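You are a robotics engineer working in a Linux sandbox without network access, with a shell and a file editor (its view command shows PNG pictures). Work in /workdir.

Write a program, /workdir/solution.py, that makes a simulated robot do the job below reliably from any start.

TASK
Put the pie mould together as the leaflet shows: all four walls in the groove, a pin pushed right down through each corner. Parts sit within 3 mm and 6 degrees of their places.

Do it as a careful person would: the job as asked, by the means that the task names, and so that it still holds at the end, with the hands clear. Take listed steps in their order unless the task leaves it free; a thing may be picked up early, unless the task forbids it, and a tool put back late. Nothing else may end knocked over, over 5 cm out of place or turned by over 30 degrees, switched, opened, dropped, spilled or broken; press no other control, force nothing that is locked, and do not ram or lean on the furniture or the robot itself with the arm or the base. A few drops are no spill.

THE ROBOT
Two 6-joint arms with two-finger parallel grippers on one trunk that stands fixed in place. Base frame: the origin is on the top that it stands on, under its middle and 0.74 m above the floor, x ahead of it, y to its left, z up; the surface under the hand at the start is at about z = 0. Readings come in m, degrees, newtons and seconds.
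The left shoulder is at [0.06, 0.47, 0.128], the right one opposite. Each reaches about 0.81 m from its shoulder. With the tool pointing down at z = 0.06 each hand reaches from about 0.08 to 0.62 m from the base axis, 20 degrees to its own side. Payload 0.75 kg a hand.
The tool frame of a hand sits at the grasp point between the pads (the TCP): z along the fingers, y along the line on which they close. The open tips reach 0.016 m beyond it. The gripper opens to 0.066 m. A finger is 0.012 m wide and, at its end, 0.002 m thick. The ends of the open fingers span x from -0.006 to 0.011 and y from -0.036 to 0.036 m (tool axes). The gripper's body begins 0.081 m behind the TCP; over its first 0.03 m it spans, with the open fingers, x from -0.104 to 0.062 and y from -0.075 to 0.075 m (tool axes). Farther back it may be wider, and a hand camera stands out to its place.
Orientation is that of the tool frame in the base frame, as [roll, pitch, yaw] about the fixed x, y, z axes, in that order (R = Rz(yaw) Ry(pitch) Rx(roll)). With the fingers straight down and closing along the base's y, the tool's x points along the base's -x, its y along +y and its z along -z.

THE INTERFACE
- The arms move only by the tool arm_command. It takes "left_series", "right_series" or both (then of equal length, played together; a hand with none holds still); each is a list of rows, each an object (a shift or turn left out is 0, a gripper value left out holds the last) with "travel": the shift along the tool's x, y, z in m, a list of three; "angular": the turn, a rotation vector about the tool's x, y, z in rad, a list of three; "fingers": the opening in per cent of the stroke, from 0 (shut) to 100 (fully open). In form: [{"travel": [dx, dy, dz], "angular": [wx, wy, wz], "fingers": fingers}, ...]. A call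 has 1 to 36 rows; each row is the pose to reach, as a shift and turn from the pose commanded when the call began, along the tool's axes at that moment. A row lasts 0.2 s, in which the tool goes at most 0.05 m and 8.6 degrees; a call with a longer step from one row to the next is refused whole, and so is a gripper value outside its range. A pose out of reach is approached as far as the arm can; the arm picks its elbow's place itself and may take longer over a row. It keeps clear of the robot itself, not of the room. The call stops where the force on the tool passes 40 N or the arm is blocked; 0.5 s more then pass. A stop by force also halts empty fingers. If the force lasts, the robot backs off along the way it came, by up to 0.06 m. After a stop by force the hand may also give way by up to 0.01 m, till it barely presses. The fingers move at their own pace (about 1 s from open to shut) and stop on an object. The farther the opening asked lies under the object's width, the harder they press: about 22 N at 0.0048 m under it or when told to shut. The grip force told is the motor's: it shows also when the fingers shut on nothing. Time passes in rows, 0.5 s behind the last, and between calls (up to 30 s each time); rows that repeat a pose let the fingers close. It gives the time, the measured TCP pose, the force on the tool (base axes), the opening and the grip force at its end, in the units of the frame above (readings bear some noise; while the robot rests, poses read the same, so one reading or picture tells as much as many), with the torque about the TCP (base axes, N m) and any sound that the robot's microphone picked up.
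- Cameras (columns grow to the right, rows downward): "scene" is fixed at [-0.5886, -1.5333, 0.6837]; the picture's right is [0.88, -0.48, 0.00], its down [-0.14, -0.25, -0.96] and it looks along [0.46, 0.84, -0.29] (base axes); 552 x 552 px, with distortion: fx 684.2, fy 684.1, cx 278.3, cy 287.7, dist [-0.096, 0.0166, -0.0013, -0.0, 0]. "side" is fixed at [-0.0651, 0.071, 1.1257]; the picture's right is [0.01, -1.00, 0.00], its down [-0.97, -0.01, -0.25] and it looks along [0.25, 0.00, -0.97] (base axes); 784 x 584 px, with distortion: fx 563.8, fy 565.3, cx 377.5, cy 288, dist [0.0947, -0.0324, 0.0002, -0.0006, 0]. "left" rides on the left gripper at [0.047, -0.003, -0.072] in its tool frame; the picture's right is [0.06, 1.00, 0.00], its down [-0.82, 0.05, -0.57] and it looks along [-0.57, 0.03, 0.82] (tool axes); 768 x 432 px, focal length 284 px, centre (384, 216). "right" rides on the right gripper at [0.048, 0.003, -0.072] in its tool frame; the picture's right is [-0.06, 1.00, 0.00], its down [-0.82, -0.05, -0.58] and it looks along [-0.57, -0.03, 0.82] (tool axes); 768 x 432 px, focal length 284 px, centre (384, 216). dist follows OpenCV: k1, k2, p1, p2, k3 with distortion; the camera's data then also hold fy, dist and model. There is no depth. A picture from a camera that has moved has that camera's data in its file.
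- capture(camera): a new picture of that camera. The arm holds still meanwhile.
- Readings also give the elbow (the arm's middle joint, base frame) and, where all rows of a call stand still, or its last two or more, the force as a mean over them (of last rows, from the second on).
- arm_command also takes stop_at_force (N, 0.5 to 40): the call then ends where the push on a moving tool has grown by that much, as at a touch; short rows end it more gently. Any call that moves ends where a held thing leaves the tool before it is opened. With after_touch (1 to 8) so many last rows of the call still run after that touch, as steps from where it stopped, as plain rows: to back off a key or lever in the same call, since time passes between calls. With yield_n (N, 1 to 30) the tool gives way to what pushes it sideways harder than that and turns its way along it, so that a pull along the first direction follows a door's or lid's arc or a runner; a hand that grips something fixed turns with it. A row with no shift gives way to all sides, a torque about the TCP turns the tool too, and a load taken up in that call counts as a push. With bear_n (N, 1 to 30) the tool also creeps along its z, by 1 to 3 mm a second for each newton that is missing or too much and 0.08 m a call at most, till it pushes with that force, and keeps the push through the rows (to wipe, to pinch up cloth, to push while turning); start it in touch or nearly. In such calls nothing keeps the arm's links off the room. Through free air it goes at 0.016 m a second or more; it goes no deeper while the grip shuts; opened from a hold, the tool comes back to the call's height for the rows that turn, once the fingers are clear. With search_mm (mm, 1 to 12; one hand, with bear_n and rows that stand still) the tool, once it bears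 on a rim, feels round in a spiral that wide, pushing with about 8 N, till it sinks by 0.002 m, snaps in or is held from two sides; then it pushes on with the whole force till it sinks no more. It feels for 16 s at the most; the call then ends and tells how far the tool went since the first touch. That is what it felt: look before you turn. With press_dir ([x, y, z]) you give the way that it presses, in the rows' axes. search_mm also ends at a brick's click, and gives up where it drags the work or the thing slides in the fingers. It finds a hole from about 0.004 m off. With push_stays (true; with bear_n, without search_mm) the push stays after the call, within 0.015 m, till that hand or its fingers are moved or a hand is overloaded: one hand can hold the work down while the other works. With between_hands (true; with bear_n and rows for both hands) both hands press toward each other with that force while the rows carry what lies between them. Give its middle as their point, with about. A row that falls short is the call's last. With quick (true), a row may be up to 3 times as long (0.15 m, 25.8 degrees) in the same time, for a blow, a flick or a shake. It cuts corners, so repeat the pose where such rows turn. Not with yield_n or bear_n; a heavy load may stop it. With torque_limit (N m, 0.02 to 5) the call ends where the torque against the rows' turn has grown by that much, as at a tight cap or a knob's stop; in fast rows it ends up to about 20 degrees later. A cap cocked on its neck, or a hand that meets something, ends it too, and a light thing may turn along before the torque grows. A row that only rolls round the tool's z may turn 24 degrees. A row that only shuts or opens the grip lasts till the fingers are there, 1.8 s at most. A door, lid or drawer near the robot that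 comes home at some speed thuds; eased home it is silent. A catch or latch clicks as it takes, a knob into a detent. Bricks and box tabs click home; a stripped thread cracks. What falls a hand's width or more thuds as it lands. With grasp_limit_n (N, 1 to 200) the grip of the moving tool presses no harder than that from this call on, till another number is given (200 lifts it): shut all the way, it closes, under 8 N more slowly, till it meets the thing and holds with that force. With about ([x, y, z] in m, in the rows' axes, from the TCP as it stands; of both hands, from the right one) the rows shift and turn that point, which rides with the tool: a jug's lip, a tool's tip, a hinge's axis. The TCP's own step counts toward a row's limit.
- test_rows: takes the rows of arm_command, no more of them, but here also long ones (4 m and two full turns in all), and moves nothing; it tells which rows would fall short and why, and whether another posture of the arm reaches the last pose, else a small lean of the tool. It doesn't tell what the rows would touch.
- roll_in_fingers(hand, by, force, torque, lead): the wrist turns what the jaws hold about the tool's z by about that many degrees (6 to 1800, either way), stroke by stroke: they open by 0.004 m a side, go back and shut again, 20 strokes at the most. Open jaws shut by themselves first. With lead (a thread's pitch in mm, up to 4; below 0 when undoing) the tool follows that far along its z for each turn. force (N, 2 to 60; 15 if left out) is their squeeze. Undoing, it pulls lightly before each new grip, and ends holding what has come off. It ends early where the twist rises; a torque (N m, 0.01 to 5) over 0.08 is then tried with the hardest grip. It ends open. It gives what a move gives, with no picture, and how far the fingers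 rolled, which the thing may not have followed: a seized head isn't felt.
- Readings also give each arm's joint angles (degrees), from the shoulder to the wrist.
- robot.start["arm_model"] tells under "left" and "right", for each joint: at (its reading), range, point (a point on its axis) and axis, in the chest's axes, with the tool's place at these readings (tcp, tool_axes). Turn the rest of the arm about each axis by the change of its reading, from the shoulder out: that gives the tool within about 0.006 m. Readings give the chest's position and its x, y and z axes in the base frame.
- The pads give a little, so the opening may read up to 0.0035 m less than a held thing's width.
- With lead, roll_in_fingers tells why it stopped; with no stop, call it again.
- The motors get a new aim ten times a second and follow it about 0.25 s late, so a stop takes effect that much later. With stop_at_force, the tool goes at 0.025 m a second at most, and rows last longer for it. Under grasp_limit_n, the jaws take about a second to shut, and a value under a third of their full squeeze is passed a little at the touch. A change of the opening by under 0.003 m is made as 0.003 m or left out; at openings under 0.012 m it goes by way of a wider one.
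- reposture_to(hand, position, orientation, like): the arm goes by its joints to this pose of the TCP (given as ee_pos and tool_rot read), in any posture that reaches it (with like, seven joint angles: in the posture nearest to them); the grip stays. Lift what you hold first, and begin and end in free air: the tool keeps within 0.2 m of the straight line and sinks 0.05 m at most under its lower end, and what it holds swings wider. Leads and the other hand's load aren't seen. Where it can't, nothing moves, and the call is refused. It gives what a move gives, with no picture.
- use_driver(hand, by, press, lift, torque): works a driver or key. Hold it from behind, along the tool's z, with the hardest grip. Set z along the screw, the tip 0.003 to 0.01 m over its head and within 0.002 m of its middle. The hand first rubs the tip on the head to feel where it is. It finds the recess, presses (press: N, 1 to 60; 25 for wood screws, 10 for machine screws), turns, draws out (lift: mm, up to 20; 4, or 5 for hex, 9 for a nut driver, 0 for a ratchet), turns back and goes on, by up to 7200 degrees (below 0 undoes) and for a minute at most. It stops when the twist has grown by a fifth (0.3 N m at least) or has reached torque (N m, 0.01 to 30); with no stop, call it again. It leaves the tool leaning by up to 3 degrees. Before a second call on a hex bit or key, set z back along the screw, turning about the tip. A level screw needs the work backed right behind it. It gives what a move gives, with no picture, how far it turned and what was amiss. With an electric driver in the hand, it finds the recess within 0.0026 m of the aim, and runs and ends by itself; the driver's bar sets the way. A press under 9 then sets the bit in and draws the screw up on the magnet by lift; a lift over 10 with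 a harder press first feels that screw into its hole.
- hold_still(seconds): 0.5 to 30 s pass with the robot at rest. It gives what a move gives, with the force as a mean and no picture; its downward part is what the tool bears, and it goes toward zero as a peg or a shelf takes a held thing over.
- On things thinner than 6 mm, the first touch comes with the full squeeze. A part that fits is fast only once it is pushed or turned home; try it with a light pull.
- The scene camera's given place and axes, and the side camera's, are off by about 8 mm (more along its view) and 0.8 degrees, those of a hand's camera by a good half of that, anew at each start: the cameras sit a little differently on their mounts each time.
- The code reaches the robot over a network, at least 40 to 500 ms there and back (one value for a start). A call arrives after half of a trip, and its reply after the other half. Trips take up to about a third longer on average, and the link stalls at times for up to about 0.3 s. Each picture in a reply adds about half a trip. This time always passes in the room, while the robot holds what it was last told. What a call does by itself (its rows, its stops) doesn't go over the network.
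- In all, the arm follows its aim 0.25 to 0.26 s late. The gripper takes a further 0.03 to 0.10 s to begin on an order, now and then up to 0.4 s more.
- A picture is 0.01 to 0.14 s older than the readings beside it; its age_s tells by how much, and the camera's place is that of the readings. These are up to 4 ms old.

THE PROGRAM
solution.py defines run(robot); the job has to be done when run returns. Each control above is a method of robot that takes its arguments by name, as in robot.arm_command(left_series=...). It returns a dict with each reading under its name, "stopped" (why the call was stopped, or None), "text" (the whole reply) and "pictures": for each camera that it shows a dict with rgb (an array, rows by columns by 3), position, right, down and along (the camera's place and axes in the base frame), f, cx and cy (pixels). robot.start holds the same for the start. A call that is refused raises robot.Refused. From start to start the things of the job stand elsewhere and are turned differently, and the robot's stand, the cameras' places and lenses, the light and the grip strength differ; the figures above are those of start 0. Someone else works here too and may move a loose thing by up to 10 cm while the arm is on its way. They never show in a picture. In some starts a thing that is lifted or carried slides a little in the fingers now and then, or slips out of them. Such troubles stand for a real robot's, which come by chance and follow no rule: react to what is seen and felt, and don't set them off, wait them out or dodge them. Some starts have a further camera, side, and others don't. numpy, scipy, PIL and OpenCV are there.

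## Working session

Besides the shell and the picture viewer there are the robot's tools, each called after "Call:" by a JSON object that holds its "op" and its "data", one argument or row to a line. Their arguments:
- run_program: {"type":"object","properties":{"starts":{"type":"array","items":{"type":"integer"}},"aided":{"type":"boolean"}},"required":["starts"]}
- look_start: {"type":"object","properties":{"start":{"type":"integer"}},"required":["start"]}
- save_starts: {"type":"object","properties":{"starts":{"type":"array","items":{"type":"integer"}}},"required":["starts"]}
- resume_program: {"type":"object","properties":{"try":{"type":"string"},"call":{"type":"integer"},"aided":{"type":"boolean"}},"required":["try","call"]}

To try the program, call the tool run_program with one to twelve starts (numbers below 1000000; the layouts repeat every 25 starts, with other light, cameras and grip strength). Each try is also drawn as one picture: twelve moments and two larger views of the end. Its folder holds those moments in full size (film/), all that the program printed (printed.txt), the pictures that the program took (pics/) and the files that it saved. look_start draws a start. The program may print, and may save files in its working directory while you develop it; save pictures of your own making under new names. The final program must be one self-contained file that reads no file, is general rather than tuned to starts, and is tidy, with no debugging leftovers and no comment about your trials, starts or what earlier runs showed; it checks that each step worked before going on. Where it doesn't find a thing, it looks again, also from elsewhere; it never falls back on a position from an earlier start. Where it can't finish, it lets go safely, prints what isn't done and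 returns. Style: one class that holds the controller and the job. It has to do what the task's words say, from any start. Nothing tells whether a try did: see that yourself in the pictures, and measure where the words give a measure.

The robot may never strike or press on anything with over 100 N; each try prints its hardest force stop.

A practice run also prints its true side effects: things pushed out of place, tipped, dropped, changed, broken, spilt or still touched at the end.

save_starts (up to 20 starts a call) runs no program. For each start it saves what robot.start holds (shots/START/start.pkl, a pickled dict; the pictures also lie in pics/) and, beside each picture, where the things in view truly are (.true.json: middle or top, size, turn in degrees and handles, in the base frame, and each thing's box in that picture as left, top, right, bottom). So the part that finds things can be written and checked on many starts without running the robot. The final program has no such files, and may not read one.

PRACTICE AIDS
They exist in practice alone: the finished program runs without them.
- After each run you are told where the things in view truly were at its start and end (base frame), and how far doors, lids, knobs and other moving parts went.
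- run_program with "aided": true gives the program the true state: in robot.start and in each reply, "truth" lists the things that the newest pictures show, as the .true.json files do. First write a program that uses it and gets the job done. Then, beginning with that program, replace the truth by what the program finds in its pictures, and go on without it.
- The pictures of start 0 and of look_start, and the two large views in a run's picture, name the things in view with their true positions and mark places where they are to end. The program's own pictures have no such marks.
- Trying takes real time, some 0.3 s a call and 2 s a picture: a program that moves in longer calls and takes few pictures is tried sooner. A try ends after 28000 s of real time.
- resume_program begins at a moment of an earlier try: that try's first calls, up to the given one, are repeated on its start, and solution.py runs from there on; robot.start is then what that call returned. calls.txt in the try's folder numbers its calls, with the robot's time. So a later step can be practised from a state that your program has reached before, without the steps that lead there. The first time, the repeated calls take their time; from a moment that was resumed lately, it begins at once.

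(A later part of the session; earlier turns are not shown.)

```bash
cd /workdir; cat src/h_job.py
```

```text
    # ------------------------------------------------------------ handling parts

    def kind(self, part):
        return KINDS[self.things[part].model]

    def rise(self, hand, height, pace=0.008):
        self.follow(hand, self.line(hand, frame(height * Z) @ self.pose(hand), pace), free=False)

    def inspect(self, hand, station, parts=(), first=False):
        """Look at a station, which may have been nudged, and at some parts; tell which of those were recognised."""
        view = self.look(hand)
        self.doubt(station, NUDGE * (1 if first else 0.6))
        result = None if first else self.observe(view, station, self.stock(station), 0.36)
        if first or not result.good and result.seen > 20:
            self.locate(view, station)
        mishaps = {self.arms[hand].load: SLIDE, **{wall: PERCH for wall in self.loose_walls()}}
        return {part for part in parts if self.observe(view, part, least=0.3, mishap=mishaps.get(part)).good}

    def approach(self, hand, station, goal, heights, parts=(), opening=None):
        """Come down over a goal, a function of the estimate, looking again at each height; tell which parts were seen."""
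        self.park(OTHER[hand])
        self.travel(hand, frame(heights[0] * Z) @ goal(), opening)
        seen = self.inspect(hand, station, parts, first=True)
        for height in heights[1:]:
            self.settle(hand, frame(height * Z) @ goal(), 2.5 * MM, pace=0.008)
            seen |= self.inspect(hand, station, parts)
        return seen

    def take_hold(self, hand, part, grasp):
        """Shut the fingers on a part, which then lies flat between them."""
        arm, kind = self.arms[hand], self.kind(part)
        self.grip(hand, 0, 6)
        if not HELD_WIDTH[0] < arm.width < HELD_WIDTH[1]:
            raise RuntimeError(f'the fingers missed {part}')
        within = self.between(hand, part)
        rotation = turn(Y * turn_vector(within[:3, :3] @ grasp[:3, :3])[1]) @ grasp[:3, :3].T
        centre = carry(within, kind.grasp) * (1, 0, 1)
        self.attach(part, hand, frame(centre - rotation @ kind.grasp, rotation), spread((1.5, 0.6, 1.5), (1, 2, 1)),
                    pivot=frame(rotation=rotation))
        self.doubt(hand, spread(0.5, 0.3))
        arm.load = part

    def fetch(self, hand, part, seat):
        """Take a part out of its store."""
        kind, grasp = self.kind(part), self.choose_grasp(hand, part, seat)
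        if not self.approach(hand, kind.store, lambda: self.pose(part) @ grasp, (0.085, 0.035, 0.002), [part], kind.opening):
            raise RuntimeError(f'{part} is not in its place in the {kind.store}')
        self.trim(hand, self.pose(part) @ grasp, 0 * Z)
        self.take_hold(hand, part, grasp)
        self.doubt(kind.store, NUDGE)
        self.rise(hand, 0.055, 0.005)
        self.doubt(part, SLIDE)
        self.observe(self.look(hand), part, least=0.3)
        self.rise(hand, 0.05, 0.015)

    def goal_for(self, hand, place):
        """The tool's pose that puts what it holds at a place."""
        return place @ self.between(self.arms[hand].load, hand)

    def face(self, hand, place):
        """The held part fits a place either way round: count the handier way as its own."""
        goals = np.array([self.goal_for(hand, place @ side) for side in (frame(), HALF_TURN)])
        if (strain(hand, goals) + crowding(goals, hand_balls(0), self.obstacles())).argmin():
            thing = self.things[self.arms[hand].load]
            thing.after = thing.after @ HALF_TURN

    def offset(self, part, seat, station='base'):
        """How a part lies against its seat: shifts and turns along the seat's axes."""
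        return six_of(max((inv(seat) @ self.between(station, part) @ side for side in (frame(), HALF_TURN)), key=np.trace))

    def lower(self, hand, goal, stir=0.0):
        """Go down into contact, stirring the foot of the held part round by so much; the arm gives, and the part may shift."""
        load = self.arms[hand].load
        path = np.array(self.line(hand, goal, 0.0025))
        if stir:
            shares = np.linspace(0, 1, 31)[1:, None]
            angles, radii = shares * 10 * math.pi, stir * np.minimum(1, np.minimum(0.4 + 2 * shares, 6 - 6 * shares))
            circling = radii * np.c_[np.cos(angles), np.sin(angles), 0 * angles] @ self.wrist_steps(hand, self.between(hand, load)[:3, 3]).T
            path = self.arms[hand].q + shares * (path[-1] - self.arms[hand].q) + circling
        self.follow(hand, path, free=False)
        self.doubt(hand, spread(0.5, 0.3))
        self.doubt(load, SLIDE * 0.3 + spread((0, 0.3, 0), (0.5, 0, 0.5)))

    def aim(self, hand, goal):
        """Bring the foot of the held part exactly over its place at a goal."""
        self.trim(hand, goal, self.between(hand, self.arms[hand].load)[:3, 3])

    def put_back(self, hand):
        """Return the held part to its slot in the store."""
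        arm = self.arms[hand]
        part, kind, slot = arm.load, self.kind(arm.load), self.things[arm.load].slot

        def goal(up=0.0):
            return self.goal_for(hand, frame(up * Z) @ self.pose(kind.store) @ slot)

        self.face(hand, goal(0.03) @ self.between(hand, part))
        for _ in range(4):
            self.doubt(part, SLIDE)
            self.approach(hand, kind.store, goal, (0.115, 0.07, kind.rim + 0.008), [part])
            self.aim(hand, goal(kind.rim + 0.006))
            self.lower(hand, goal(kind.rim - 0.008), 0.0 if kind is KINDS['pin'] else STIR)
            self.lower(hand, goal(0.008))
            self.inspect(hand, kind.store, [part])
            error = self.offset(part, slot, kind.store)
            if error[2] < 0.012 and norm(error[:2]) < 0.005:
                self.lower(hand, goal())
                self.attach(part, kind.store, slot, kind.play)
                arm.load = None
                self.grip(hand, kind.opening)
                return self.rise(hand, 0.05)
            self.rise(hand, 0.06)
        raise RuntimeError(f'{part} does not go back into the {kind.store}')

    # ------------------------------------------------------------ the steps of the job

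    def slide_base(self, hand, lip, way):
        """Pinch the base by its outer lip and slide it along a way."""
        self.approach(hand, 'base', lambda: self.pose('base') @ lip, (0.1, 0.05, 0.018), opening=0.011)
        goal = self.pose('base') @ lip
        self.trim(hand, frame(0.018 * Z) @ goal, 0.012 * Z)
        self.follow(hand, self.line(hand, goal, 0.003), free=False)
        self.grip(hand, 0)
        if not 0.003 < self.arms[hand].width < 0.009:
            raise RuntimeError('the fingers missed the lip of the base')
        held = self.between('base', hand)
        self.follow(hand, [self.joints_for(hand, pose @ held) for pose in way[1:]], free=False)
        now = self.pose(hand) @ inv(held)
        self.attach('base', None, level(now[0, 3], now[1, 3], 0, yaw_of(now)), STATION_ERROR * 0.3)
        self.grip(hand, 0.011)
        self.rise(hand, 0.1)
        self.inspect(hand, 'base', first=True)

    def seat_wall(self, hand, wall, seat):
        """Lower the held wall into the groove; a long one comes in from the side, past the short ones' knuckles."""
        kind = self.kind(wall)
        aside = 0.009 if kind is KINDS['long wall'] else 0.0

        def goal(out, up):
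            return self.goal_for(hand, self.pose('base') @ seat @ frame((0, out, up)))

        self.face(hand, self.pose('base') @ frame(0.03 * Z) @ seat)
        self.doubt(wall, SLIDE)
        self.approach(hand, 'base', lambda: goal(aside, 0), (kind.hover, (kind.hover + 0.02) / 2, 0.02), [wall])
        if aside:
            self.aim(hand, goal(aside, 0.02))
            self.follow(hand, self.line(hand, goal(0, 0.018), 0.0015))
            self.inspect(hand, 'base', [wall])
        self.aim(hand, goal(0, 0.016))
        self.lower(hand, goal(0, 0.003), STIR)
        self.lower(hand, goal(0, -0.002))
        self.leave_upright(hand, wall, seat)

    def height_off(self, wall, seat):
        """How far the higher end of a wall is above the floor of the groove."""
        error = self.offset(wall, seat)
        return error[2] + abs(error[4]) * SHAPES[self.things[wall].model].bounds[1, 0]

    def leave_upright(self, hand, wall, seat):
        """Bring a wall that is held in the groove right down and upright, and let go in two stages so that it stays so."""
        for attempt in range(4):
            self.inspect(hand, 'base', [wall])
            error, down = self.offset(wall, seat), self.height_off(wall, seat) < 5 * MM
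            if not down and attempt > 1:
                raise RuntimeError(f'{wall} does not go down into the groove')
            if down and (abs(error[3]) < 1.0 * DEG or attempt == 3):
                break
            foot = seat @ frame(error[:3] * (1, 1, 0) if down else -2 * MM * Z)
            self.lower(hand, self.goal_for(hand, self.pose('base') @ foot), 0.0 if down else 1.5 * STIR)
        arm, foot = self.arms[hand], seat @ frame(np.clip(error[:3], -MM, MM))
        above, arm.load = inv(self.pose('base')) @ self.goal_for(hand, self.pose('base') @ foot), None
        self.seated[wall] = seat
        self.stand(wall, error[0])
        self.grip(hand, 0.006)
        self.inspect(hand, 'base')
        self.trim(hand, self.pose('base') @ above, 0 * Z)
        self.grip(hand, 0.02)
        self.rise(hand, 0.05)

    def stand(self, wall, along, perch=(0, 0)):
        """Enter a wall as standing in the groove, where it is free to lean; a perch is the height and pitch it is caught at."""
        place = self.seated[wall] @ motion((along, 0, perch[0], 0, perch[1], 0))
        self.attach(wall, 'base', place, spread((1.2, 0.3, 0.15), (3.5, 0.15, 0.2)))

    def walls_at(self, seat):
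        """The short and the long wall that meet at a corner."""
        return [min((wall for wall in self.seated if self.things[wall].model == model),
                    key=lambda wall: norm((self.seated[wall] - seat)[:2, 3])) for model in ('short wall', 'long wall')]

    def loose_walls(self):
        pinned = {wall for part, seat in self.seated.items() if self.things[part].model == 'pin' for wall in self.walls_at(seat)}
        return [part for part in self.seated if self.things[part].model != 'pin' and part not in pinned]

    def oversee(self, hand, parts):
        """Look along the whole mould from above, from both ends if need be; tell which parts were recognised."""
        lookouts = np.array([self.pose('base') @ side @ pointing_down((-0.075, 0, 0.19)) for side in (frame(), HALF_TURN)])
        costs, seen = strain(hand, lookouts) + crowding(lookouts, hand_balls(STROKE), self.obstacles()), set()
        self.park(OTHER[hand])
        for index in np.argsort(costs):
            if seen != set(parts) and costs[index] < costs.min() + 3:
                self.travel(hand, lookouts[index], STROKE)
                seen |= self.inspect(hand, 'base', [part for part in parts if part not in seen], first=True)
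        return seen

    def straighten_walls(self, hand, outward):
        """Stand up the walls that have tipped inward in the groove, and then, if asked, those that have tipped outward."""
        for _ in range(5):
            walls = self.loose_walls()
            for wall in walls:
                self.stand(wall, self.offset(wall, self.seated[wall])[0])
            seen = self.oversee(OTHER[hand] if self.arms[hand].load else hand, walls)
            leans = {wall: self.offset(wall, self.seated[wall])[3] for wall in seen}
            tipped = [wall for wall in seen if leans[wall] > TIPPED or outward and leans[wall] < -TIPPED
                      or self.height_off(wall, self.seated[wall]) > 5 * MM]
            if not tipped:
                return
            self.straighten(max(tipped, key=leans.get))

    def straighten(self, wall):
        """Take a tipped wall by its top with the handier hand, preferably a free one, and stand it up."""
        kind, seat, obstacles = self.kind(wall), self.seated[wall], self.obstacles(self.loose_walls())
        options = {hand: self.awkwardness(hand, self.pose('base') @ seat, kind, obstacles) for hand in HANDS}
        hand = min(HANDS, key=lambda hand: options[hand][0].min() + (2 if self.arms[hand].load else 0))
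        costs, holds = options[hand]
        grasp = holds[np.unravel_index(costs.argmin(), costs.shape)]
        if self.arms[hand].load:
            self.put_back(hand)

        def goal():
            return self.pose('base') @ seat @ grasp

        self.approach(hand, 'base', goal, (0.05, 0.002), [wall], 0.044)
        self.trim(hand, goal(), 0 * Z)
        self.stand(wall, self.offset(wall, seat)[0], self.offset(wall, seat)[[2, 4]])
        self.take_hold(hand, wall, grasp)
        self.leave_upright(hand, wall, seat)

    def leans(self, hand, walls):
        """Look at the base and, anew, at those of these walls that are loose; tell how far each of them leans inward."""
        loose = [wall for wall in walls if wall in self.loose_walls()]
        for wall in loose:
            self.stand(wall, self.offset(wall, self.seated[wall])[0])
        seen = self.inspect(hand, 'base', loose)
        return [self.offset(wall, self.seated[wall])[3] if wall in seen else 0.0 for wall in walls]

    def find_mouth(self, hand, seat):
        """Look for the mouth of the top knuckle at a corner; tell where it is on the base."""
        self.attach('mouth', 'base', seat @ frame(MOUTH_HEIGHT * Z), spread((2.5, 2.5, 0.3), 0.1), 'mouth')
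        if not self.observe(self.look(hand), 'mouth', least=0.42).good:
            raise RuntimeError('the mouth of the corner is not to be seen')
        return self.between('base', 'mouth')[:3, 3]

    def enter_pin(self, hand, pin, seat):
        """Measure the held pin against the base's floor and dip its point into the top knuckle; tell whether it went in."""
        def goal(shift):
            return self.goal_for(hand, self.pose('base') @ frame(shift) @ seat)

        facing = -(inv(self.pose('base')) @ goal(0 * Z))[0, 0]
        inward = np.array([-0.45 * seat[0, 3] - 0.03 * facing, -0.7 * seat[1, 3], 0])
        self.doubt(pin, SLIDE)
        if pin not in self.approach(hand, 'base', lambda: goal(inward), (0.107,), [pin]):
            return False
        self.settle(hand, goal(0.104 * Z), 2.5 * MM, pace=0.012)
        if abs(self.leans(hand, self.walls_at(seat))[1]) > TIPPED + 0.6 * DEG:
            raise RuntimeError('a long wall has tipped')
        self.follow(hand, self.line(hand, goal((self.find_mouth(hand, seat) - seat[:3, 3]) * (1, 1, 0) + 0.088 * Z), 0.004))
        entry = goal(self.find_mouth(hand, seat) - seat[:3, 3] + np.sign(seat[:3, 3]) * (-0.7 * MM, 0.7 * MM, 0))
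        point = self.between(hand, pin)[:3, 3]
        self.trim(hand, entry, point, dip=True)
        q, lowered = self.arms[hand].q, self.dipped(hand, point, carry(entry, point)[2] - 0.012)[0]
        self.follow(hand, [q + share * (lowered - q) for share in eased(7)], free=False)
        self.find_mouth(hand, seat)
        mouth = self.between(pin, 'mouth')[:3, 3]
        return norm(mouth[:2]) < 3.3 * MM and mouth[2] > 6.5 * MM

    def seat_pin(self, hand, pin, seat):
        """Feed the held pin through both knuckles of a corner and push it down to its seat."""
        short = self.walls_at(seat)[0]
        self.face(hand, self.pose('base') @ frame(0.05 * Z) @ seat)
        for _ in range(3):
            if self.enter_pin(hand, pin, seat):
                break
            self.rise(hand, 0.03)
        else:
            raise RuntimeError(f'{pin} does not find the corner')
        entry, lean = self.between('base', 'mouth')[:3, 3] - seat[:3, 3], self.leans(hand, [short])[0]
        for up, share in ((0.052, 0.5), (0.033, 0.0), (-0.004, 0.0)):
            outward = np.clip(-0.03 * lean - 0.7 * MM, -0.7 * MM, 2.5 * MM) if up > 0 else 0.0
            for stir in (0.0, 0.7 * STIR):
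                shift = entry * (share, share, 0) + outward * np.sign(seat[0, 3]) * X + up * Z
                self.lower(hand, self.goal_for(hand, self.pose('base') @ frame(shift) @ seat), stir)
                lean = self.leans(hand, [short])[0]
                if self.offset(pin, seat)[2] < up + 6.5 * MM:
                    break
            else:
                raise RuntimeError(f'{pin} does not go down')
            if up < 0.04 and abs(lean) > TIPPED + DEG:
                raise RuntimeError(f'{pin} has missed the lower knuckle')
        self.attach(pin, 'base', seat, spread((1, 1, 3), (1, 1, 3)))
        self.arms[hand].load, self.seated[pin] = None, seat
        self.grip(hand, 0.016)
        self.rise(hand, 0.04)
        self.inspect(hand, 'base', [pin])

    def back_off(self):
        """After a setback, take the hands straight up out of the work, with whatever they still hold."""
        for hand, arm in self.arms.items():
            if arm.load and arm.width < HELD_WIDTH[0]:
                part, arm.load = arm.load, None
                self.lost(hand, part)
            if not arm.load and arm.opening < 0.01:
                self.grip(hand, 0.02)
            height = self.pose(hand)[2, 3]
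            clear = self.kind(arm.load).grasp[2] + 0.1 if arm.load else 0.15
            if height < clear:
                self.rise(hand, clear - height)

    def lost(self, hand, part):
        self.attach(part, self.kind(part).store, self.things[part].slot, self.kind(part).play)

    def install(self, model, seat):
        """Put the next part of a kind into a seat, starting over after each setback."""
        hand, kind = self.hands[model], KINDS[model]
        for _ in range(9):
            try:
                if self.mislaid:
                    self.find(self.mislaid)
                    self.mislaid.clear()
                for _ in range(2 if len(self.seated) <= 2 else 0):
                    plan = self.plan_slide()
                    if plan:
                        self.slide_base(*plan)
                if model != 'short wall' and self.loose_walls():
                    self.straighten_walls(hand, model == 'pin')
                if not self.arms[hand].load:
                    self.fetch(hand, self.family(kind.store)[1], seat)
                return (self.seat_pin if model == 'pin' else self.seat_wall)(hand, self.arms[hand].load, seat)
            except (RuntimeError, self.robot.Refused) as setback:
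                print(f'Setback: {setback}.')
                self.back_off()
        raise RuntimeError(f'a {model} could not be put in')

    def build(self):
        for hand in HANDS:
            self.follow(hand, self.line(hand, RESTS[hand]))
            self.calibrate(hand)
        self.find(STATIONS, HANDS)
        self.hands = {model: 'left' if self.pose(kind.store)[1, 3] > 0 else 'right' for model, kind in KINDS.items()}
        for model, kind in KINDS.items():
            for seat in kind.seats:
                self.install(model, seat)

    def run(self):
        try:
            self.build()
            print('The mould is together.')
        except (RuntimeError, self.robot.Refused) as failure:
            print(f'Not finished: {failure}.')
        for hand in HANDS:
            self.park(hand)


def run(robot):
    MouldJob(robot).run()
```

```bash
cd /workdir; cat src/a_geom.py src/b_shapes.py src/e_core.py
```

```text
import math
from types import SimpleNamespace

import cv2
import numpy as np
from scipy.spatial.transform import Rotation

MM = 0.001
DEG = math.pi / 180
X, Y, Z = np.eye(3)
inv = np.linalg.inv
norm = np.linalg.norm


# ---------------------------------------------------------------- rigid motions

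def turn(vector):
    return cv2.Rodrigues(np.asarray(vector, float))[0]


def turn_vector(rotation):
    return Rotation.from_matrix(rotation).as_rotvec()


def frame(position=(0, 0, 0), rotation=np.eye(3)):
    pose = np.eye(4)
    pose[:3, :3], pose[:3, 3] = rotation, position
    return pose


def level(x, y, z=0.0, yaw=0.0):
    return frame((x, y, z), turn(Z * yaw))


def motion(six):
    return frame(six[:3], turn(six[3:]))


def six_of(pose):
    return np.r_[pose[:3, 3], turn_vector(pose[:3, :3])]


def carry(pose, points):
    return np.asarray(points) @ pose[:3, :3].T + pose[:3, 3]


def yaw_of(pose):
    return math.atan2(pose[1, 0], pose[0, 0])


def wrap(angle, period=2 * math.pi):
    return (angle + period / 2) % period - period / 2


def spread(shift, angle):
    """Standard deviations of a motion, from millimetres and degrees."""
    return np.r_[np.broadcast_to(shift, 3) * MM, np.broadcast_to(angle, 3) * DEG]


# ---------------------------------------------------------------- the parts, in millimetres

CORNER_X, CORNER_Y = 92.0, 37.0
GROOVE_FLOOR, BASE_TOP = 4.0, 14.0
WALL_HEIGHT, KNUCKLE_JOINT, KNUCKLE_RADIUS, MOUTH_RADIUS = 80.0, 45.0, 5.5, 4.25
RACK_TOP, RACK_SLOT = 12.0, 30.0
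BLOCK_TOP, BLOCK_FLOOR, BLOCK_HOLES = 36.0, 6.0, (-67.5, -22.5, 22.5, 67.5)
PIN_POINT, PIN_SHAFT, PIN_EYE, EYE_RADIUS = 5.5, 78.0, 92.0, 12.0

# What an edge looks like from its inner side: less red than the table, lighter, darker, yellower, or just different.
SOLID, LIGHT, DARK, BRASS, ANY = range(5)
CHANNELS = np.array([(-0.6, 1.3, 0, 0), (0, 0.5, 0.5, 0), (-0.5, -0.3, -0.2, 0), (0.3, 0.6, -1.2, 0.5)], np.float32)


def edge(start, end, inward, kind, weight=1.0, step=3.0):
    """Samples of a straight edge, as rows of point, tangent, inward direction, kind and weight."""
    start, end = np.array(start, float), np.array(end, float)
    count = max(1, round(norm(end - start) / step))
    points = start + np.outer((np.arange(count) + 0.5) / count, end - start)
    rest = np.r_[(end - start) / norm(end - start), inward, kind, weight]
    return np.c_[points * MM, np.tile(rest, (count, 1))]


def circle(centre, radius, kind, weight=1.0, count=14):
    angle = np.arange(count) * 2 * math.pi / count
    out = np.c_[np.cos(angle), np.sin(angle), 0 * angle]
    return np.c_[(centre + radius * out) * MM, np.cross(Z, out), -out, np.tile((kind, weight), (count, 1))]


def oblong(half_x, half_y, z, kind, weight=1.0, gap=0.0, centre=(0, 0), step=3.0):
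    """The four edges of a level rectangle, stopping short of the corners by gap."""
    mid = np.r_[centre, z]
    return np.vstack([edge(mid + s * a * u - (b - gap) * v, mid + s * a * u + (b - gap) * v, -s * u, kind, weight, step)
                      for a, b, u, v in ((half_x, half_y, X, Y), (half_y, half_x, Y, X)) for s in (1, -1)])


def shape(bounds, edges=(), boxes=(), blocks=(), rods=(), eye=False, lean=frame()):
    """A box round it all; fixed edges; boxes that hide things; blocks, rods and a pin's eye, which show their outline."""
    boxes = np.array([*boxes, *blocks], float).reshape(-1, 2, 3) * MM
    return SimpleNamespace(edges=np.vstack([np.zeros((0, 11)), *edges]), blocks=blocks, rods=rods, eye=eye, boxes=boxes,
                           bounds=bounds and np.array(bounds) * MM, lean=lean)


def base_shape():
    x, y, z = CORNER_X, CORNER_Y, BASE_TOP
    edges = [oblong(106, 51, GROOVE_FLOOR, SOLID), oblong(x - 3.9, y - 3.9, z, ANY, 0.6, 6),
             oblong(x + 8.2, y + 8.2, z, ANY, 0.3, 14, step=4)]
    for sx in (1, -1):
        for sy in (1, -1):
            edges.append(circle((sx * x, sy * y, z), MOUTH_RADIUS, DARK))
    return shape(((-106, -51, 0), (106, 51, z)), edges, [((-x - 8, -y - 8, 0), (x + 8, y + 8, z - 0.3))])


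def wall_shape(half, low, high):
    """A wall standing on the middle of its lower edge, with a knuckle from low to high at each end."""
    end, top = half - 6.5, WALL_HEIGHT
    edges, rods, boxes = [], [], [((-end, -1.3, 0.3), (end, 1.3, top - 0.3))]
    for s in (1, -1):
        edges += [edge((-end, s * 1.5, top), (end - 3, s * 1.5, top), -s * Y, ANY, step=6),
                  edge((3 - end, s * 1.5, top), (end, s * 1.5, top), -s * Y, LIGHT, step=6),
                  circle((s * half, 0, high), KNUCKLE_RADIUS, ANY, 0.8),
                  circle((s * half, 0, high), MOUTH_RADIUS, DARK, 1.2)]
        if high < top:
            edges.append(edge((s * end, -1.5, top), (s * end, 1.5, top), -s * X, ANY, 1.5, 1.5))
        bare = (high + 3, top) if high < top else (11, low - 3)
        edges.append(edge((s * end, 0, bare[0]), (s * end, 0, bare[1]), -s * X, ANY, 0.15))
        rods.append((s * half, low, high, KNUCKLE_RADIUS, ANY, 0.3))
        boxes.append(((s * half - 4.2, -4.2, low), (s * half + 4.2, 4.2, high - 0.3)))
    edges.append(edge((2 - end, 0, 0), (end - 2, 0, 0), Z, ANY, 0.3))
    return shape(((-half - 5, -4, 0), (half + 5, 4, top)), edges, boxes, rods=rods)


def rack_shape(half, rail):
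    rails = [((-rail, y + a, RACK_TOP), (rail, y + b, 28.5)) for y in (RACK_SLOT, -RACK_SLOT) for a, b in ((-9, -2), (2, 9))]
    return shape(((-half, -60, 0), (half, 60, 28.5)), boxes=rails, blocks=[((-half, -60, 0), (half, 60, RACK_TOP))])


def block_shape():
    holes = [oblong(3.2, 3.2, BLOCK_TOP, DARK, 1.5, 0.6, (x, 0), 2.5) for x in BLOCK_HOLES]
    body = ((-90, -30, 0), (90, 30, BLOCK_TOP))
    return shape(body, holes, blocks=[body])


def pin_shape():
    """A pin standing on its point, its eye in the x-z plane."""
    boxes = [((-1.3, -1.3, 8), (1.3, 1.3, PIN_SHAFT)), ((-3.7, -3.7, PIN_SHAFT + 0.3), (3.7, 3.7, PIN_SHAFT + 2.5)),
             ((-11, -1.2, PIN_EYE - 4), (-9, 1.2, PIN_EYE + 4)), ((9, -1.2, PIN_EYE - 4), (11, 1.2, PIN_EYE + 4))]
    return shape(((-12, -4, 0), (12, 4, PIN_EYE + EYE_RADIUS)), [circle((0, 0, PIN_SHAFT + 1.5), 5.0, BRASS, 0.6, 12)], boxes,
                 rods=[(0, PIN_POINT, PIN_SHAFT, 1.75, BRASS, 1.0)], eye=True)


def leaflet_shape():
    """The leaning board of the leaflet, over the middle of its footprint."""
    lean, rim = frame((0, -0.008, 0.133), turn(X * 62 * DEG)), oblong(210, 148.5, 0, LIGHT, step=6)
    rim[:, :9] = np.c_[carry(lean, rim[:, :3]), rim[:, 3:6] @ lean[:3, :3].T, rim[:, 6:9] @ lean[:3, :3].T]
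    return shape(((-210, -148.5, -4), (210, 148.5, 0)), [rim], lean=lean)


def finger_shape():
    """The outline of the fully open fingers as the hand's own camera sees it, in the tool frame."""
    lines = (((7.4, 33.05, 14.7), (-0.6, 33.05, 14.8), Y, 2.5, 1.0), ((-2.9, 33.5, 10.2), (-19.7, 38.05, -37.5), Y, 1.0, 2.5),
             ((9.0, 36.0, 12.6), (16.35, 50.5, -22.7), -X, 1.0, 2.0))
    return shape(None, [edge(np.multiply(a, side), np.multiply(b, side), inward * side, DARK, weight, step)
                  for a, b, inward, weight, step in lines for side in ((1, 1, 1), (1, -1, 1))])


SHAPES = {'fingers': finger_shape(), 'base': base_shape(), 'narrow rack': rack_shape(43, 28.3), 'wide rack': rack_shape(95, 80),
          'pin block': block_shape(), 'short wall': wall_shape(CORNER_Y, 10.5, KNUCKLE_JOINT),
          'long wall': wall_shape(CORNER_X, KNUCKLE_JOINT + 0.5, WALL_HEIGHT), 'pin': pin_shape(),
          'leaflet': leaflet_shape(),
          'mouth': shape(None, [circle(0 * Z, KNUCKLE_RADIUS, ANY, 0.7, 24), circle(0 * Z, MOUTH_RADIUS, DARK, 1.2, 24)])}


def cap(centre, way, eye, weight):
    """The half circle in which a brass rod that runs that way is seen to end."""
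    side = np.cross(way, eye - centre)
    ahead = np.cross(eye - centre, side)
    angle = np.radians([-60, -30, 0, 30, 60])[:, None]
    out = np.cos(angle) * ahead / norm(ahead) + np.sin(angle) * side / norm(side)
    tangent = np.cross(out, eye - centre) / norm(eye - centre)
    return np.c_[(centre + 2 * out) * MM, tangent, -out, np.tile((BRASS, weight), (5, 1))]


def outline(model, eye):
    """All edge samples of a shape for a camera at eye, given in the shape's frame."""
    rows, eye = [model.edges], eye / MM
    for corners in np.array(model.blocks, float).reshape(-1, 2, 3):
        facing = np.array([eye < corners[0], eye > corners[1]])
        for axis in range(3):
            a, b = (axis + 1) % 3, (axis + 2) % 3
            for i in (0, 1):
                for j in (0, 1):
                    if facing[i, a] != facing[j, b]:
                        ends = corners.copy()
                        ends[:, a], ends[:, b] = corners[i, a], corners[j, b]
                        rows.append(edge(*ends, corners.mean(0) - ends.mean(0), SOLID))
    for x, low, high, radius, kind, weight in model.rods:
        toward = (eye - x * X) * (1, 1, 0)
        side = np.cross(Z, toward) / max(norm(toward), 1e-6)
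        for s in (1, -1):
            foot = x * X + s * radius * side
            rows.append(edge(foot + low * Z, foot + high * Z, -s * side, kind, weight))
    if model.eye:
        angle = np.radians(np.arange(-55, 236, 12))
        out = np.c_[np.cos(angle), 0 * angle, np.sin(angle)]
        core, tangent = PIN_EYE * Z + (EYE_RADIUS - 2) * out, np.cross(Y, out)
        side = np.cross(tangent, eye - core)
        side /= norm(side, axis=1)[:, None]
        for s in (1, -1):
            rows.append(np.c_[(core + 2 * s * side) * MM, tangent, -s * side, np.tile((BRASS, 0.7), (len(core), 1))])
        rows.append(cap(PIN_POINT * Z, -Z, eye, 3.0))
        span = eye[[0, 2]] - (0, PIN_EYE)
        if abs(eye[1]) < 0.2 * norm(span):
            angle = math.atan2(span[1], span[0]) + math.copysign(math.acos(min(1, (EYE_RADIUS - 2) / norm(span))), span[0])
            out = np.array([math.cos(angle), 0, math.sin(angle)])
            rows.append(cap(PIN_EYE * Z + (EYE_RADIUS - 2) * out, out, eye, 3.0))
    return np.vstack(rows)


# ---------------------------------------------------------------- the controller and the job

HANDS = ('left', 'right')
OTHER = {'left': 'right', 'right': 'left'}
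STATIONS = ('base', 'wide rack', 'pin block', 'narrow rack')
STROKE, HELD_WIDTH = 0.066, (0.0012, 0.006)
JOINT_ERROR = np.radians([1.5, 1.5, 2, 2.5, 2.5, 2.5])
POSTURE_ERROR = spread(1.3, 0.7)
STATION_ERROR = spread((25, 25, 0.1), (0.05, 0.05, 5))
NUDGE = spread((2, 2, 0), (0, 0, 1.2))
SLIDE = spread((1.8, 0.2, 6), (0.3, 4, 0.3))
PERCH = spread((0, 0, 5), (0, 3, 0))
STIR, TIPPED = 2.8 * MM, 2.6 * DEG
MOUTH_HEIGHT = (GROOVE_FLOOR + WALL_HEIGHT - BLOCK_FLOOR) * MM

HALF_TURN = level(0, 0, 0, math.pi)

# Where each kind of part is kept and where it belongs (a wall's y points out of the mould), and how it is handled.
KINDS = {
    'short wall': SimpleNamespace(
        store='narrow rack', slots=[level(0, s * RACK_SLOT * MM, RACK_TOP * MM) for s in (1, -1)],
        seats=[level(s * CORNER_X * MM, 0, GROOVE_FLOOR * MM, -s * math.pi / 2) for s in (1, -1)],
        play=spread((1.5, 0.5, 0.2), (1.5, 0.2, 1)), grasp=(0, 0, 0.072), opening=0.034, rim=0.0165, hover=0.05),
    'long wall': SimpleNamespace(
        store='wide rack', slots=[level(0, s * RACK_SLOT * MM, RACK_TOP * MM) for s in (1, -1)],
        seats=[level(0, s * CORNER_Y * MM, GROOVE_FLOOR * MM, (1 - s) * math.pi / 2) for s in (1, -1)],
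        play=spread((1.5, 0.5, 0.2), (1.5, 0.2, 0.5)), grasp=(-0.05, 0, 0.072), opening=0.034, rim=0.0165, hover=0.092),
    'pin': SimpleNamespace(
        store='pin block', slots=[level(x * MM, 0, BLOCK_FLOOR * MM) for x in BLOCK_HOLES],
        seats=[level(a * CORNER_X * MM, b * CORNER_Y * MM, BLOCK_FLOOR * MM) for a, b in ((1, 1), (-1, -1), (1, -1), (-1, 1))],
        play=spread((1, 1, 0.2), (2, 2, 5)), grasp=(-0.0045, 0, 0.099), opening=0.025, rim=0.03, hover=0.092)}
TILTS = np.radians([0, 10, 20])

SIDES = {'left': 1, 'right': -1}
RESTS = {hand: pointing_down((0.28, side * 0.47, 0.3)) for hand, side in SIDES.items()}
LOOKOUTS = [(hand, pointing_down((x, side * y, z), -side * yaw * DEG))
            for x, y, z, yaw in ((0.15, 0.33, 0.34, 80), (0.17, 0.17, 0.32, 75), (0.24, 0.28, 0.33, 25), (0.13, 0.3, 0.3, 125))
            for hand, side in SIDES.items()]


class MouldJob:
    """Keeps one joint estimate of the arms' errors and of all things' poses, and builds the mould with it."""

    def __init__(self, robot):
        self.robot = robot
        self.things, self.mean, self.cover = {}, np.zeros(0), np.zeros((0, 0))
        self.arms, self.hands, self.seated, self.mislaid = {}, {}, {}, set()
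        for hand in HANDS:
            arm = self.arms[hand] = SimpleNamespace(load=None, opening=STROKE)
            self.read(hand, robot.start)
            arm.aim, arm.leads = arm.q, np.outer((-1, 1), friction_band(hand, arm.q))
            self.attach(hand + ' joints', None, frame(), JOINT_ERROR)
            self.attach(hand, hand + ' joints', frame(), POSTURE_ERROR)
            self.attach(hand + ' fingers', hand, frame(), np.zeros(6))

    # ------------------------------------------------------------ the estimate

    def attach(self, name, parent, within, sigma, model=None, pivot=None):
        """Say that a thing lies at a pose within its parent, give or take a motion about the pivot."""
        if name not in self.things:
            self.things[name] = SimpleNamespace(at=np.arange(6) + len(self.mean), model=model)
            self.mean, self.cover = np.pad(self.mean, (0, 6)), np.pad(self.cover, (0, 6))
        thing = self.things[name]
        thing.parent, thing.before = parent, within if pivot is None else pivot
        thing.after = inv(thing.before) @ within
        self.mean[thing.at] = self.cover[thing.at] = self.cover[:, thing.at] = 0
        self.doubt(name, sigma)

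    def doubt(self, name, sigma):
        at = self.things[name].at
        self.cover[at, at] += sigma ** 2

    def pose(self, name, state=None):
        if name is None:
            return frame()
        state, thing = self.mean if state is None else state, self.things[name]
        if name.endswith(' joints'):
            hand = name.split()[0]
            return forward(hand, self.arms[hand].q + state[thing.at])
        return self.pose(thing.parent, state) @ thing.before @ motion(state[thing.at]) @ thing.after

    def between(self, origin, name, state=None):
        return inv(self.pose(origin, state)) @ self.pose(name, state)

    def lineage(self, name):
        return [] if name is None else [name] + self.lineage(self.things[name].parent)

    def sensitivity(self, origin, name):
        """How the pose of a thing, seen from another, changes with the state."""
        back, slope = inv(self.between(origin, name)), np.zeros((6, len(self.mean)))
        for link in set(self.lineage(origin)) ^ set(self.lineage(name)):
            for index in self.things[link].at:
                state = self.mean.copy()
                state[index] += 1e-4
                slope[:, index] = six_of(back @ self.between(origin, name, state)) / 1e-4
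        return slope

    def observe(self, view, name, group=(), least=0.33, mishap=None):
        """Fit a thing, with a group of things that go with it, to a view; take the result in if it matches well.

        A mishap is a wider doubt about the thing, which is taken in only if it explains the view clearly better."""
        pose, slope, at = self.between(view.camera, name), self.sensitivity(view.camera, name), self.things[name].at
        members = [(self.things[member].model, self.between(name, member)) for member in (name, *group)]
        others = [(thing.model, self.between(view.camera, other)) for other, thing in self.things.items()
                  if thing.model and other != name and other not in group]
        expected = slope @ self.cover @ slope.T + np.diag(spread(0.1, 0.04) ** 2)
        result = fit(view, pose, members, others, expected)
        if mishap is not None:
            wider = expected + (slope[:, at] * mishap ** 2) @ slope[:, at].T
            rival = fit(view, pose, members, others, wider)
            if rival.score > result.score + 4 and rival.match >= least:
                result, expected = rival, wider
                self.doubt(name, mishap)
        result.good = result.match >= least and result.seen >= 8
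        if result.good:
            gain = self.cover @ slope.T @ inv(expected)
            for _ in range(3):
                self.mean += gain @ six_of(inv(self.between(view.camera, name)) @ result.pose)
            self.cover -= gain @ (expected - result.cover) @ gain.T
        return result

    # ------------------------------------------------------------ the cameras

    def look(self, camera):
        view = make_view(self.robot.capture(camera=camera)['pictures'][camera])
        view.camera = camera + ' camera'
        if view.camera not in self.things:
            if camera in HANDS:
                mount = inv(forward(camera, self.arms[camera].q)) @ view.pose
                self.attach(view.camera, camera, mount, spread((4, 4, 9), 0.5))
            else:
                self.attach(view.camera, None, view.pose, spread((6, 6, 12), 0.8))
        return view

    def calibrate(self, hand):
        """Find how the camera sits on the hand from the outline of the open fingers."""
        view = self.look(hand)
        view.blocked[:] = 0
        self.things[hand + ' fingers'].model = 'fingers'
        return self.observe(view, hand + ' fingers', least=0.5).good

    # ------------------------------------------------------------ moving

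    def read(self, hand, reply):
        arm = self.arms[hand]
        rotation = Rotation.from_euler('xyz', reply[hand + '_tool_rot'], degrees=True).as_matrix()
        arm.q = backward(hand, frame(reply[hand + '_ee_pos'], rotation))
        arm.width, arm.force = reply[hand + '_width'], np.array(reply[hand + '_force'])

    def command(self, hand, aims, opening=None):
        """Send rows of joint aims, and let the hand's own error fade with the way that it went."""
        arm, rows = self.arms[hand], []
        back, before = inv(forward(hand, arm.aim)), arm.q
        arm.opening = arm.opening if opening is None else opening
        for aim in aims:
            step = six_of(back @ forward(hand, aim)).tolist()
            rows.append({'travel': step[:3], 'angular': step[3:], 'fingers': min(100.0, 100 * arm.opening / STROKE)})
        reply = self.robot.arm_command(**{hand + '_series': rows})
        self.read(hand, reply)
        halted = reply['stopped'] or 'out of reach' in reply['text']
        arm.aim = arm.q + arm.leads.mean(0) if halted else aims[-1]
        kept, at = math.exp(-norm(arm.q - before) / 0.8), self.things[hand].at
        self.mean[at] *= kept
        self.cover[at] *= kept
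        self.cover[:, at] *= kept
        self.doubt(hand, POSTURE_ERROR * math.sqrt(1 - kept ** 2) + spread(0.05, 0.03))
        if arm.load and arm.width < HELD_WIDTH[0]:
            raise RuntimeError(f'{arm.load} has slipped out of the fingers')
        return not halted

    def joints_for(self, hand, pose):
        """The joint readings at which the tool truly has a pose."""
        own = motion(self.mean[self.things[hand].at])
        return backward(hand, pose @ inv(own)) - self.mean[self.things[hand + ' joints'].at]

    def follow(self, hand, path, opening=None, free=True):
        """Go through joint readings, leading each joint by its friction. In free air, learn the leads from the miss."""
        arm, aims, joints = self.arms[hand], [self.arms[hand].aim], np.arange(6)
        anchor, lead, way = arm.q, arm.aim - arm.q, np.zeros(6, int)
        widening = friction_band(hand, path[-1]) - friction_band(hand, arm.q)
        arm.leads = arm.leads + np.outer((-1, 1), widening)
        moved, far = np.zeros(6, bool), np.abs(path[-1] - arm.q) > 1.5 * DEG
        for q in path:
            going = np.abs(q - anchor) > 0.06 * DEG
            way, anchor, moved = np.where(going, q > anchor, way), np.where(going, q, anchor), moved | going
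            lead = np.where(going, arm.leads[way, joints], lead)
            step = wrap(q + lead - aims[-1])
            rate = six_of(inv(forward(hand, aims[-1])) @ forward(hand, aims[-1] + 0.01 * step)) * 100
            aims.extend(np.linspace(aims[-1], aims[-1] + step, 2 + int(max(norm(rate[:3]) / 0.04, norm(rate[3:]) / (7 * DEG))))[1:])
        calls = np.array_split(aims[1:], math.ceil((len(aims) - 1) / 36))
        if not all(self.command(hand, rows, opening) for rows in calls):
            return False
        if free and np.abs(arm.q - path[-1]).max() > 3 * DEG:
            arm.aim = arm.q + arm.leads.mean(0)
        elif free:
            band = friction_band(hand, arm.q)
            arm.leads[way, joints] = np.where(moved, arm.aim - arm.q, arm.leads[way, joints])
            middle = arm.leads[way, joints] - (2 * way - 1) * band
            arm.leads = np.where(far, middle + np.outer((-1, 1), band), arm.leads)
            drift = arm.leads.mean(0) - np.clip(arm.leads.mean(0), -2 * DEG, 2 * DEG)
            arm.aim, arm.leads = arm.aim - drift, arm.leads - drift
        return True

    def line(self, hand, goal, pace=0.02):
        """Joint readings along a straight line of the tool, at most pace apart."""
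        start = self.pose(hand)
        shift, swing = goal[:3, 3] - start[:3, 3], turn_vector(goal[:3, :3] @ start[:3, :3].T)
        return [self.joints_for(hand, frame(start[:3, 3] + share * shift, turn(share * swing) @ start[:3, :3]))
                for share in eased(max(norm(shift) / pace, norm(swing) / (6 * DEG)))]

    def miss(self, hand, goal, reach=0.0):
        """How far the tool is from a goal: the shift of a point reach beyond it, and 100 mm for each radian."""
        error = inv(goal) @ self.pose(hand)
        return norm(carry(error, Z * reach) - Z * reach) + 0.05 * norm(turn_vector(error[:3, :3]))

    def settle(self, hand, goal, within=1.0 * MM, reach=0.0, pace=0.02, opening=None):
        """Go straight to a pose in free air, and correct till the readings put the tool there."""
        for _ in range(5):
            if not self.follow(hand, self.line(hand, goal, pace), opening):
                return False
            if self.miss(hand, goal, reach) < within:
                return True
        return False

    def wrist_steps(self, hand, point):
        """The wrist's joint steps (columns) that shift a point of the tool frame along x and y, and turn the tool about z."""
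        q, now = self.arms[hand].q, self.pose(hand)
        moved = [now @ inv(forward(hand, q)) @ forward(hand, q + step) for step in np.eye(6)[3:] * 1e-4]
        return np.vstack([np.zeros((3, 3)), inv(np.array([plan_error(pose, now, point) for pose in moved]).T / 1e-4)])

    def dipped(self, hand, point, height):
        """The joint readings and the tool's pose once the shoulder alone has brought a point of the tool frame to a height."""
        q, now = self.arms[hand].q, self.pose(hand)
        place = carry(now, point)
        lowered = q + np.eye(6)[1] * (place[2] - height) / norm((place - SHOULDERS[hand])[:2])
        return lowered, now @ inv(forward(hand, q)) @ forward(hand, lowered)

    def trim(self, hand, goal, point, dip=False):
        """Bring a point of the tool frame over its place at a goal, or where a dip takes it there, by the wrist alone."""
        for tolerance in np.linspace(0.45, 1.6, 14) * MM:
            error = plan_error(self.dipped(hand, point, carry(goal, point)[2])[1] if dip else self.pose(hand), goal, point)
            if norm(error) < tolerance:
                break
            change = self.wrist_steps(hand, point) @ -error
            if np.abs(change).max() > 8 * DEG:
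                raise RuntimeError(f'the {hand} hand does not reach its place')
            self.follow(hand, [self.arms[hand].q + share * change for share in eased(0)])

    def grip(self, hand, opening, rows=4):
        self.command(hand, [self.arms[hand].aim] * rows, opening)
```

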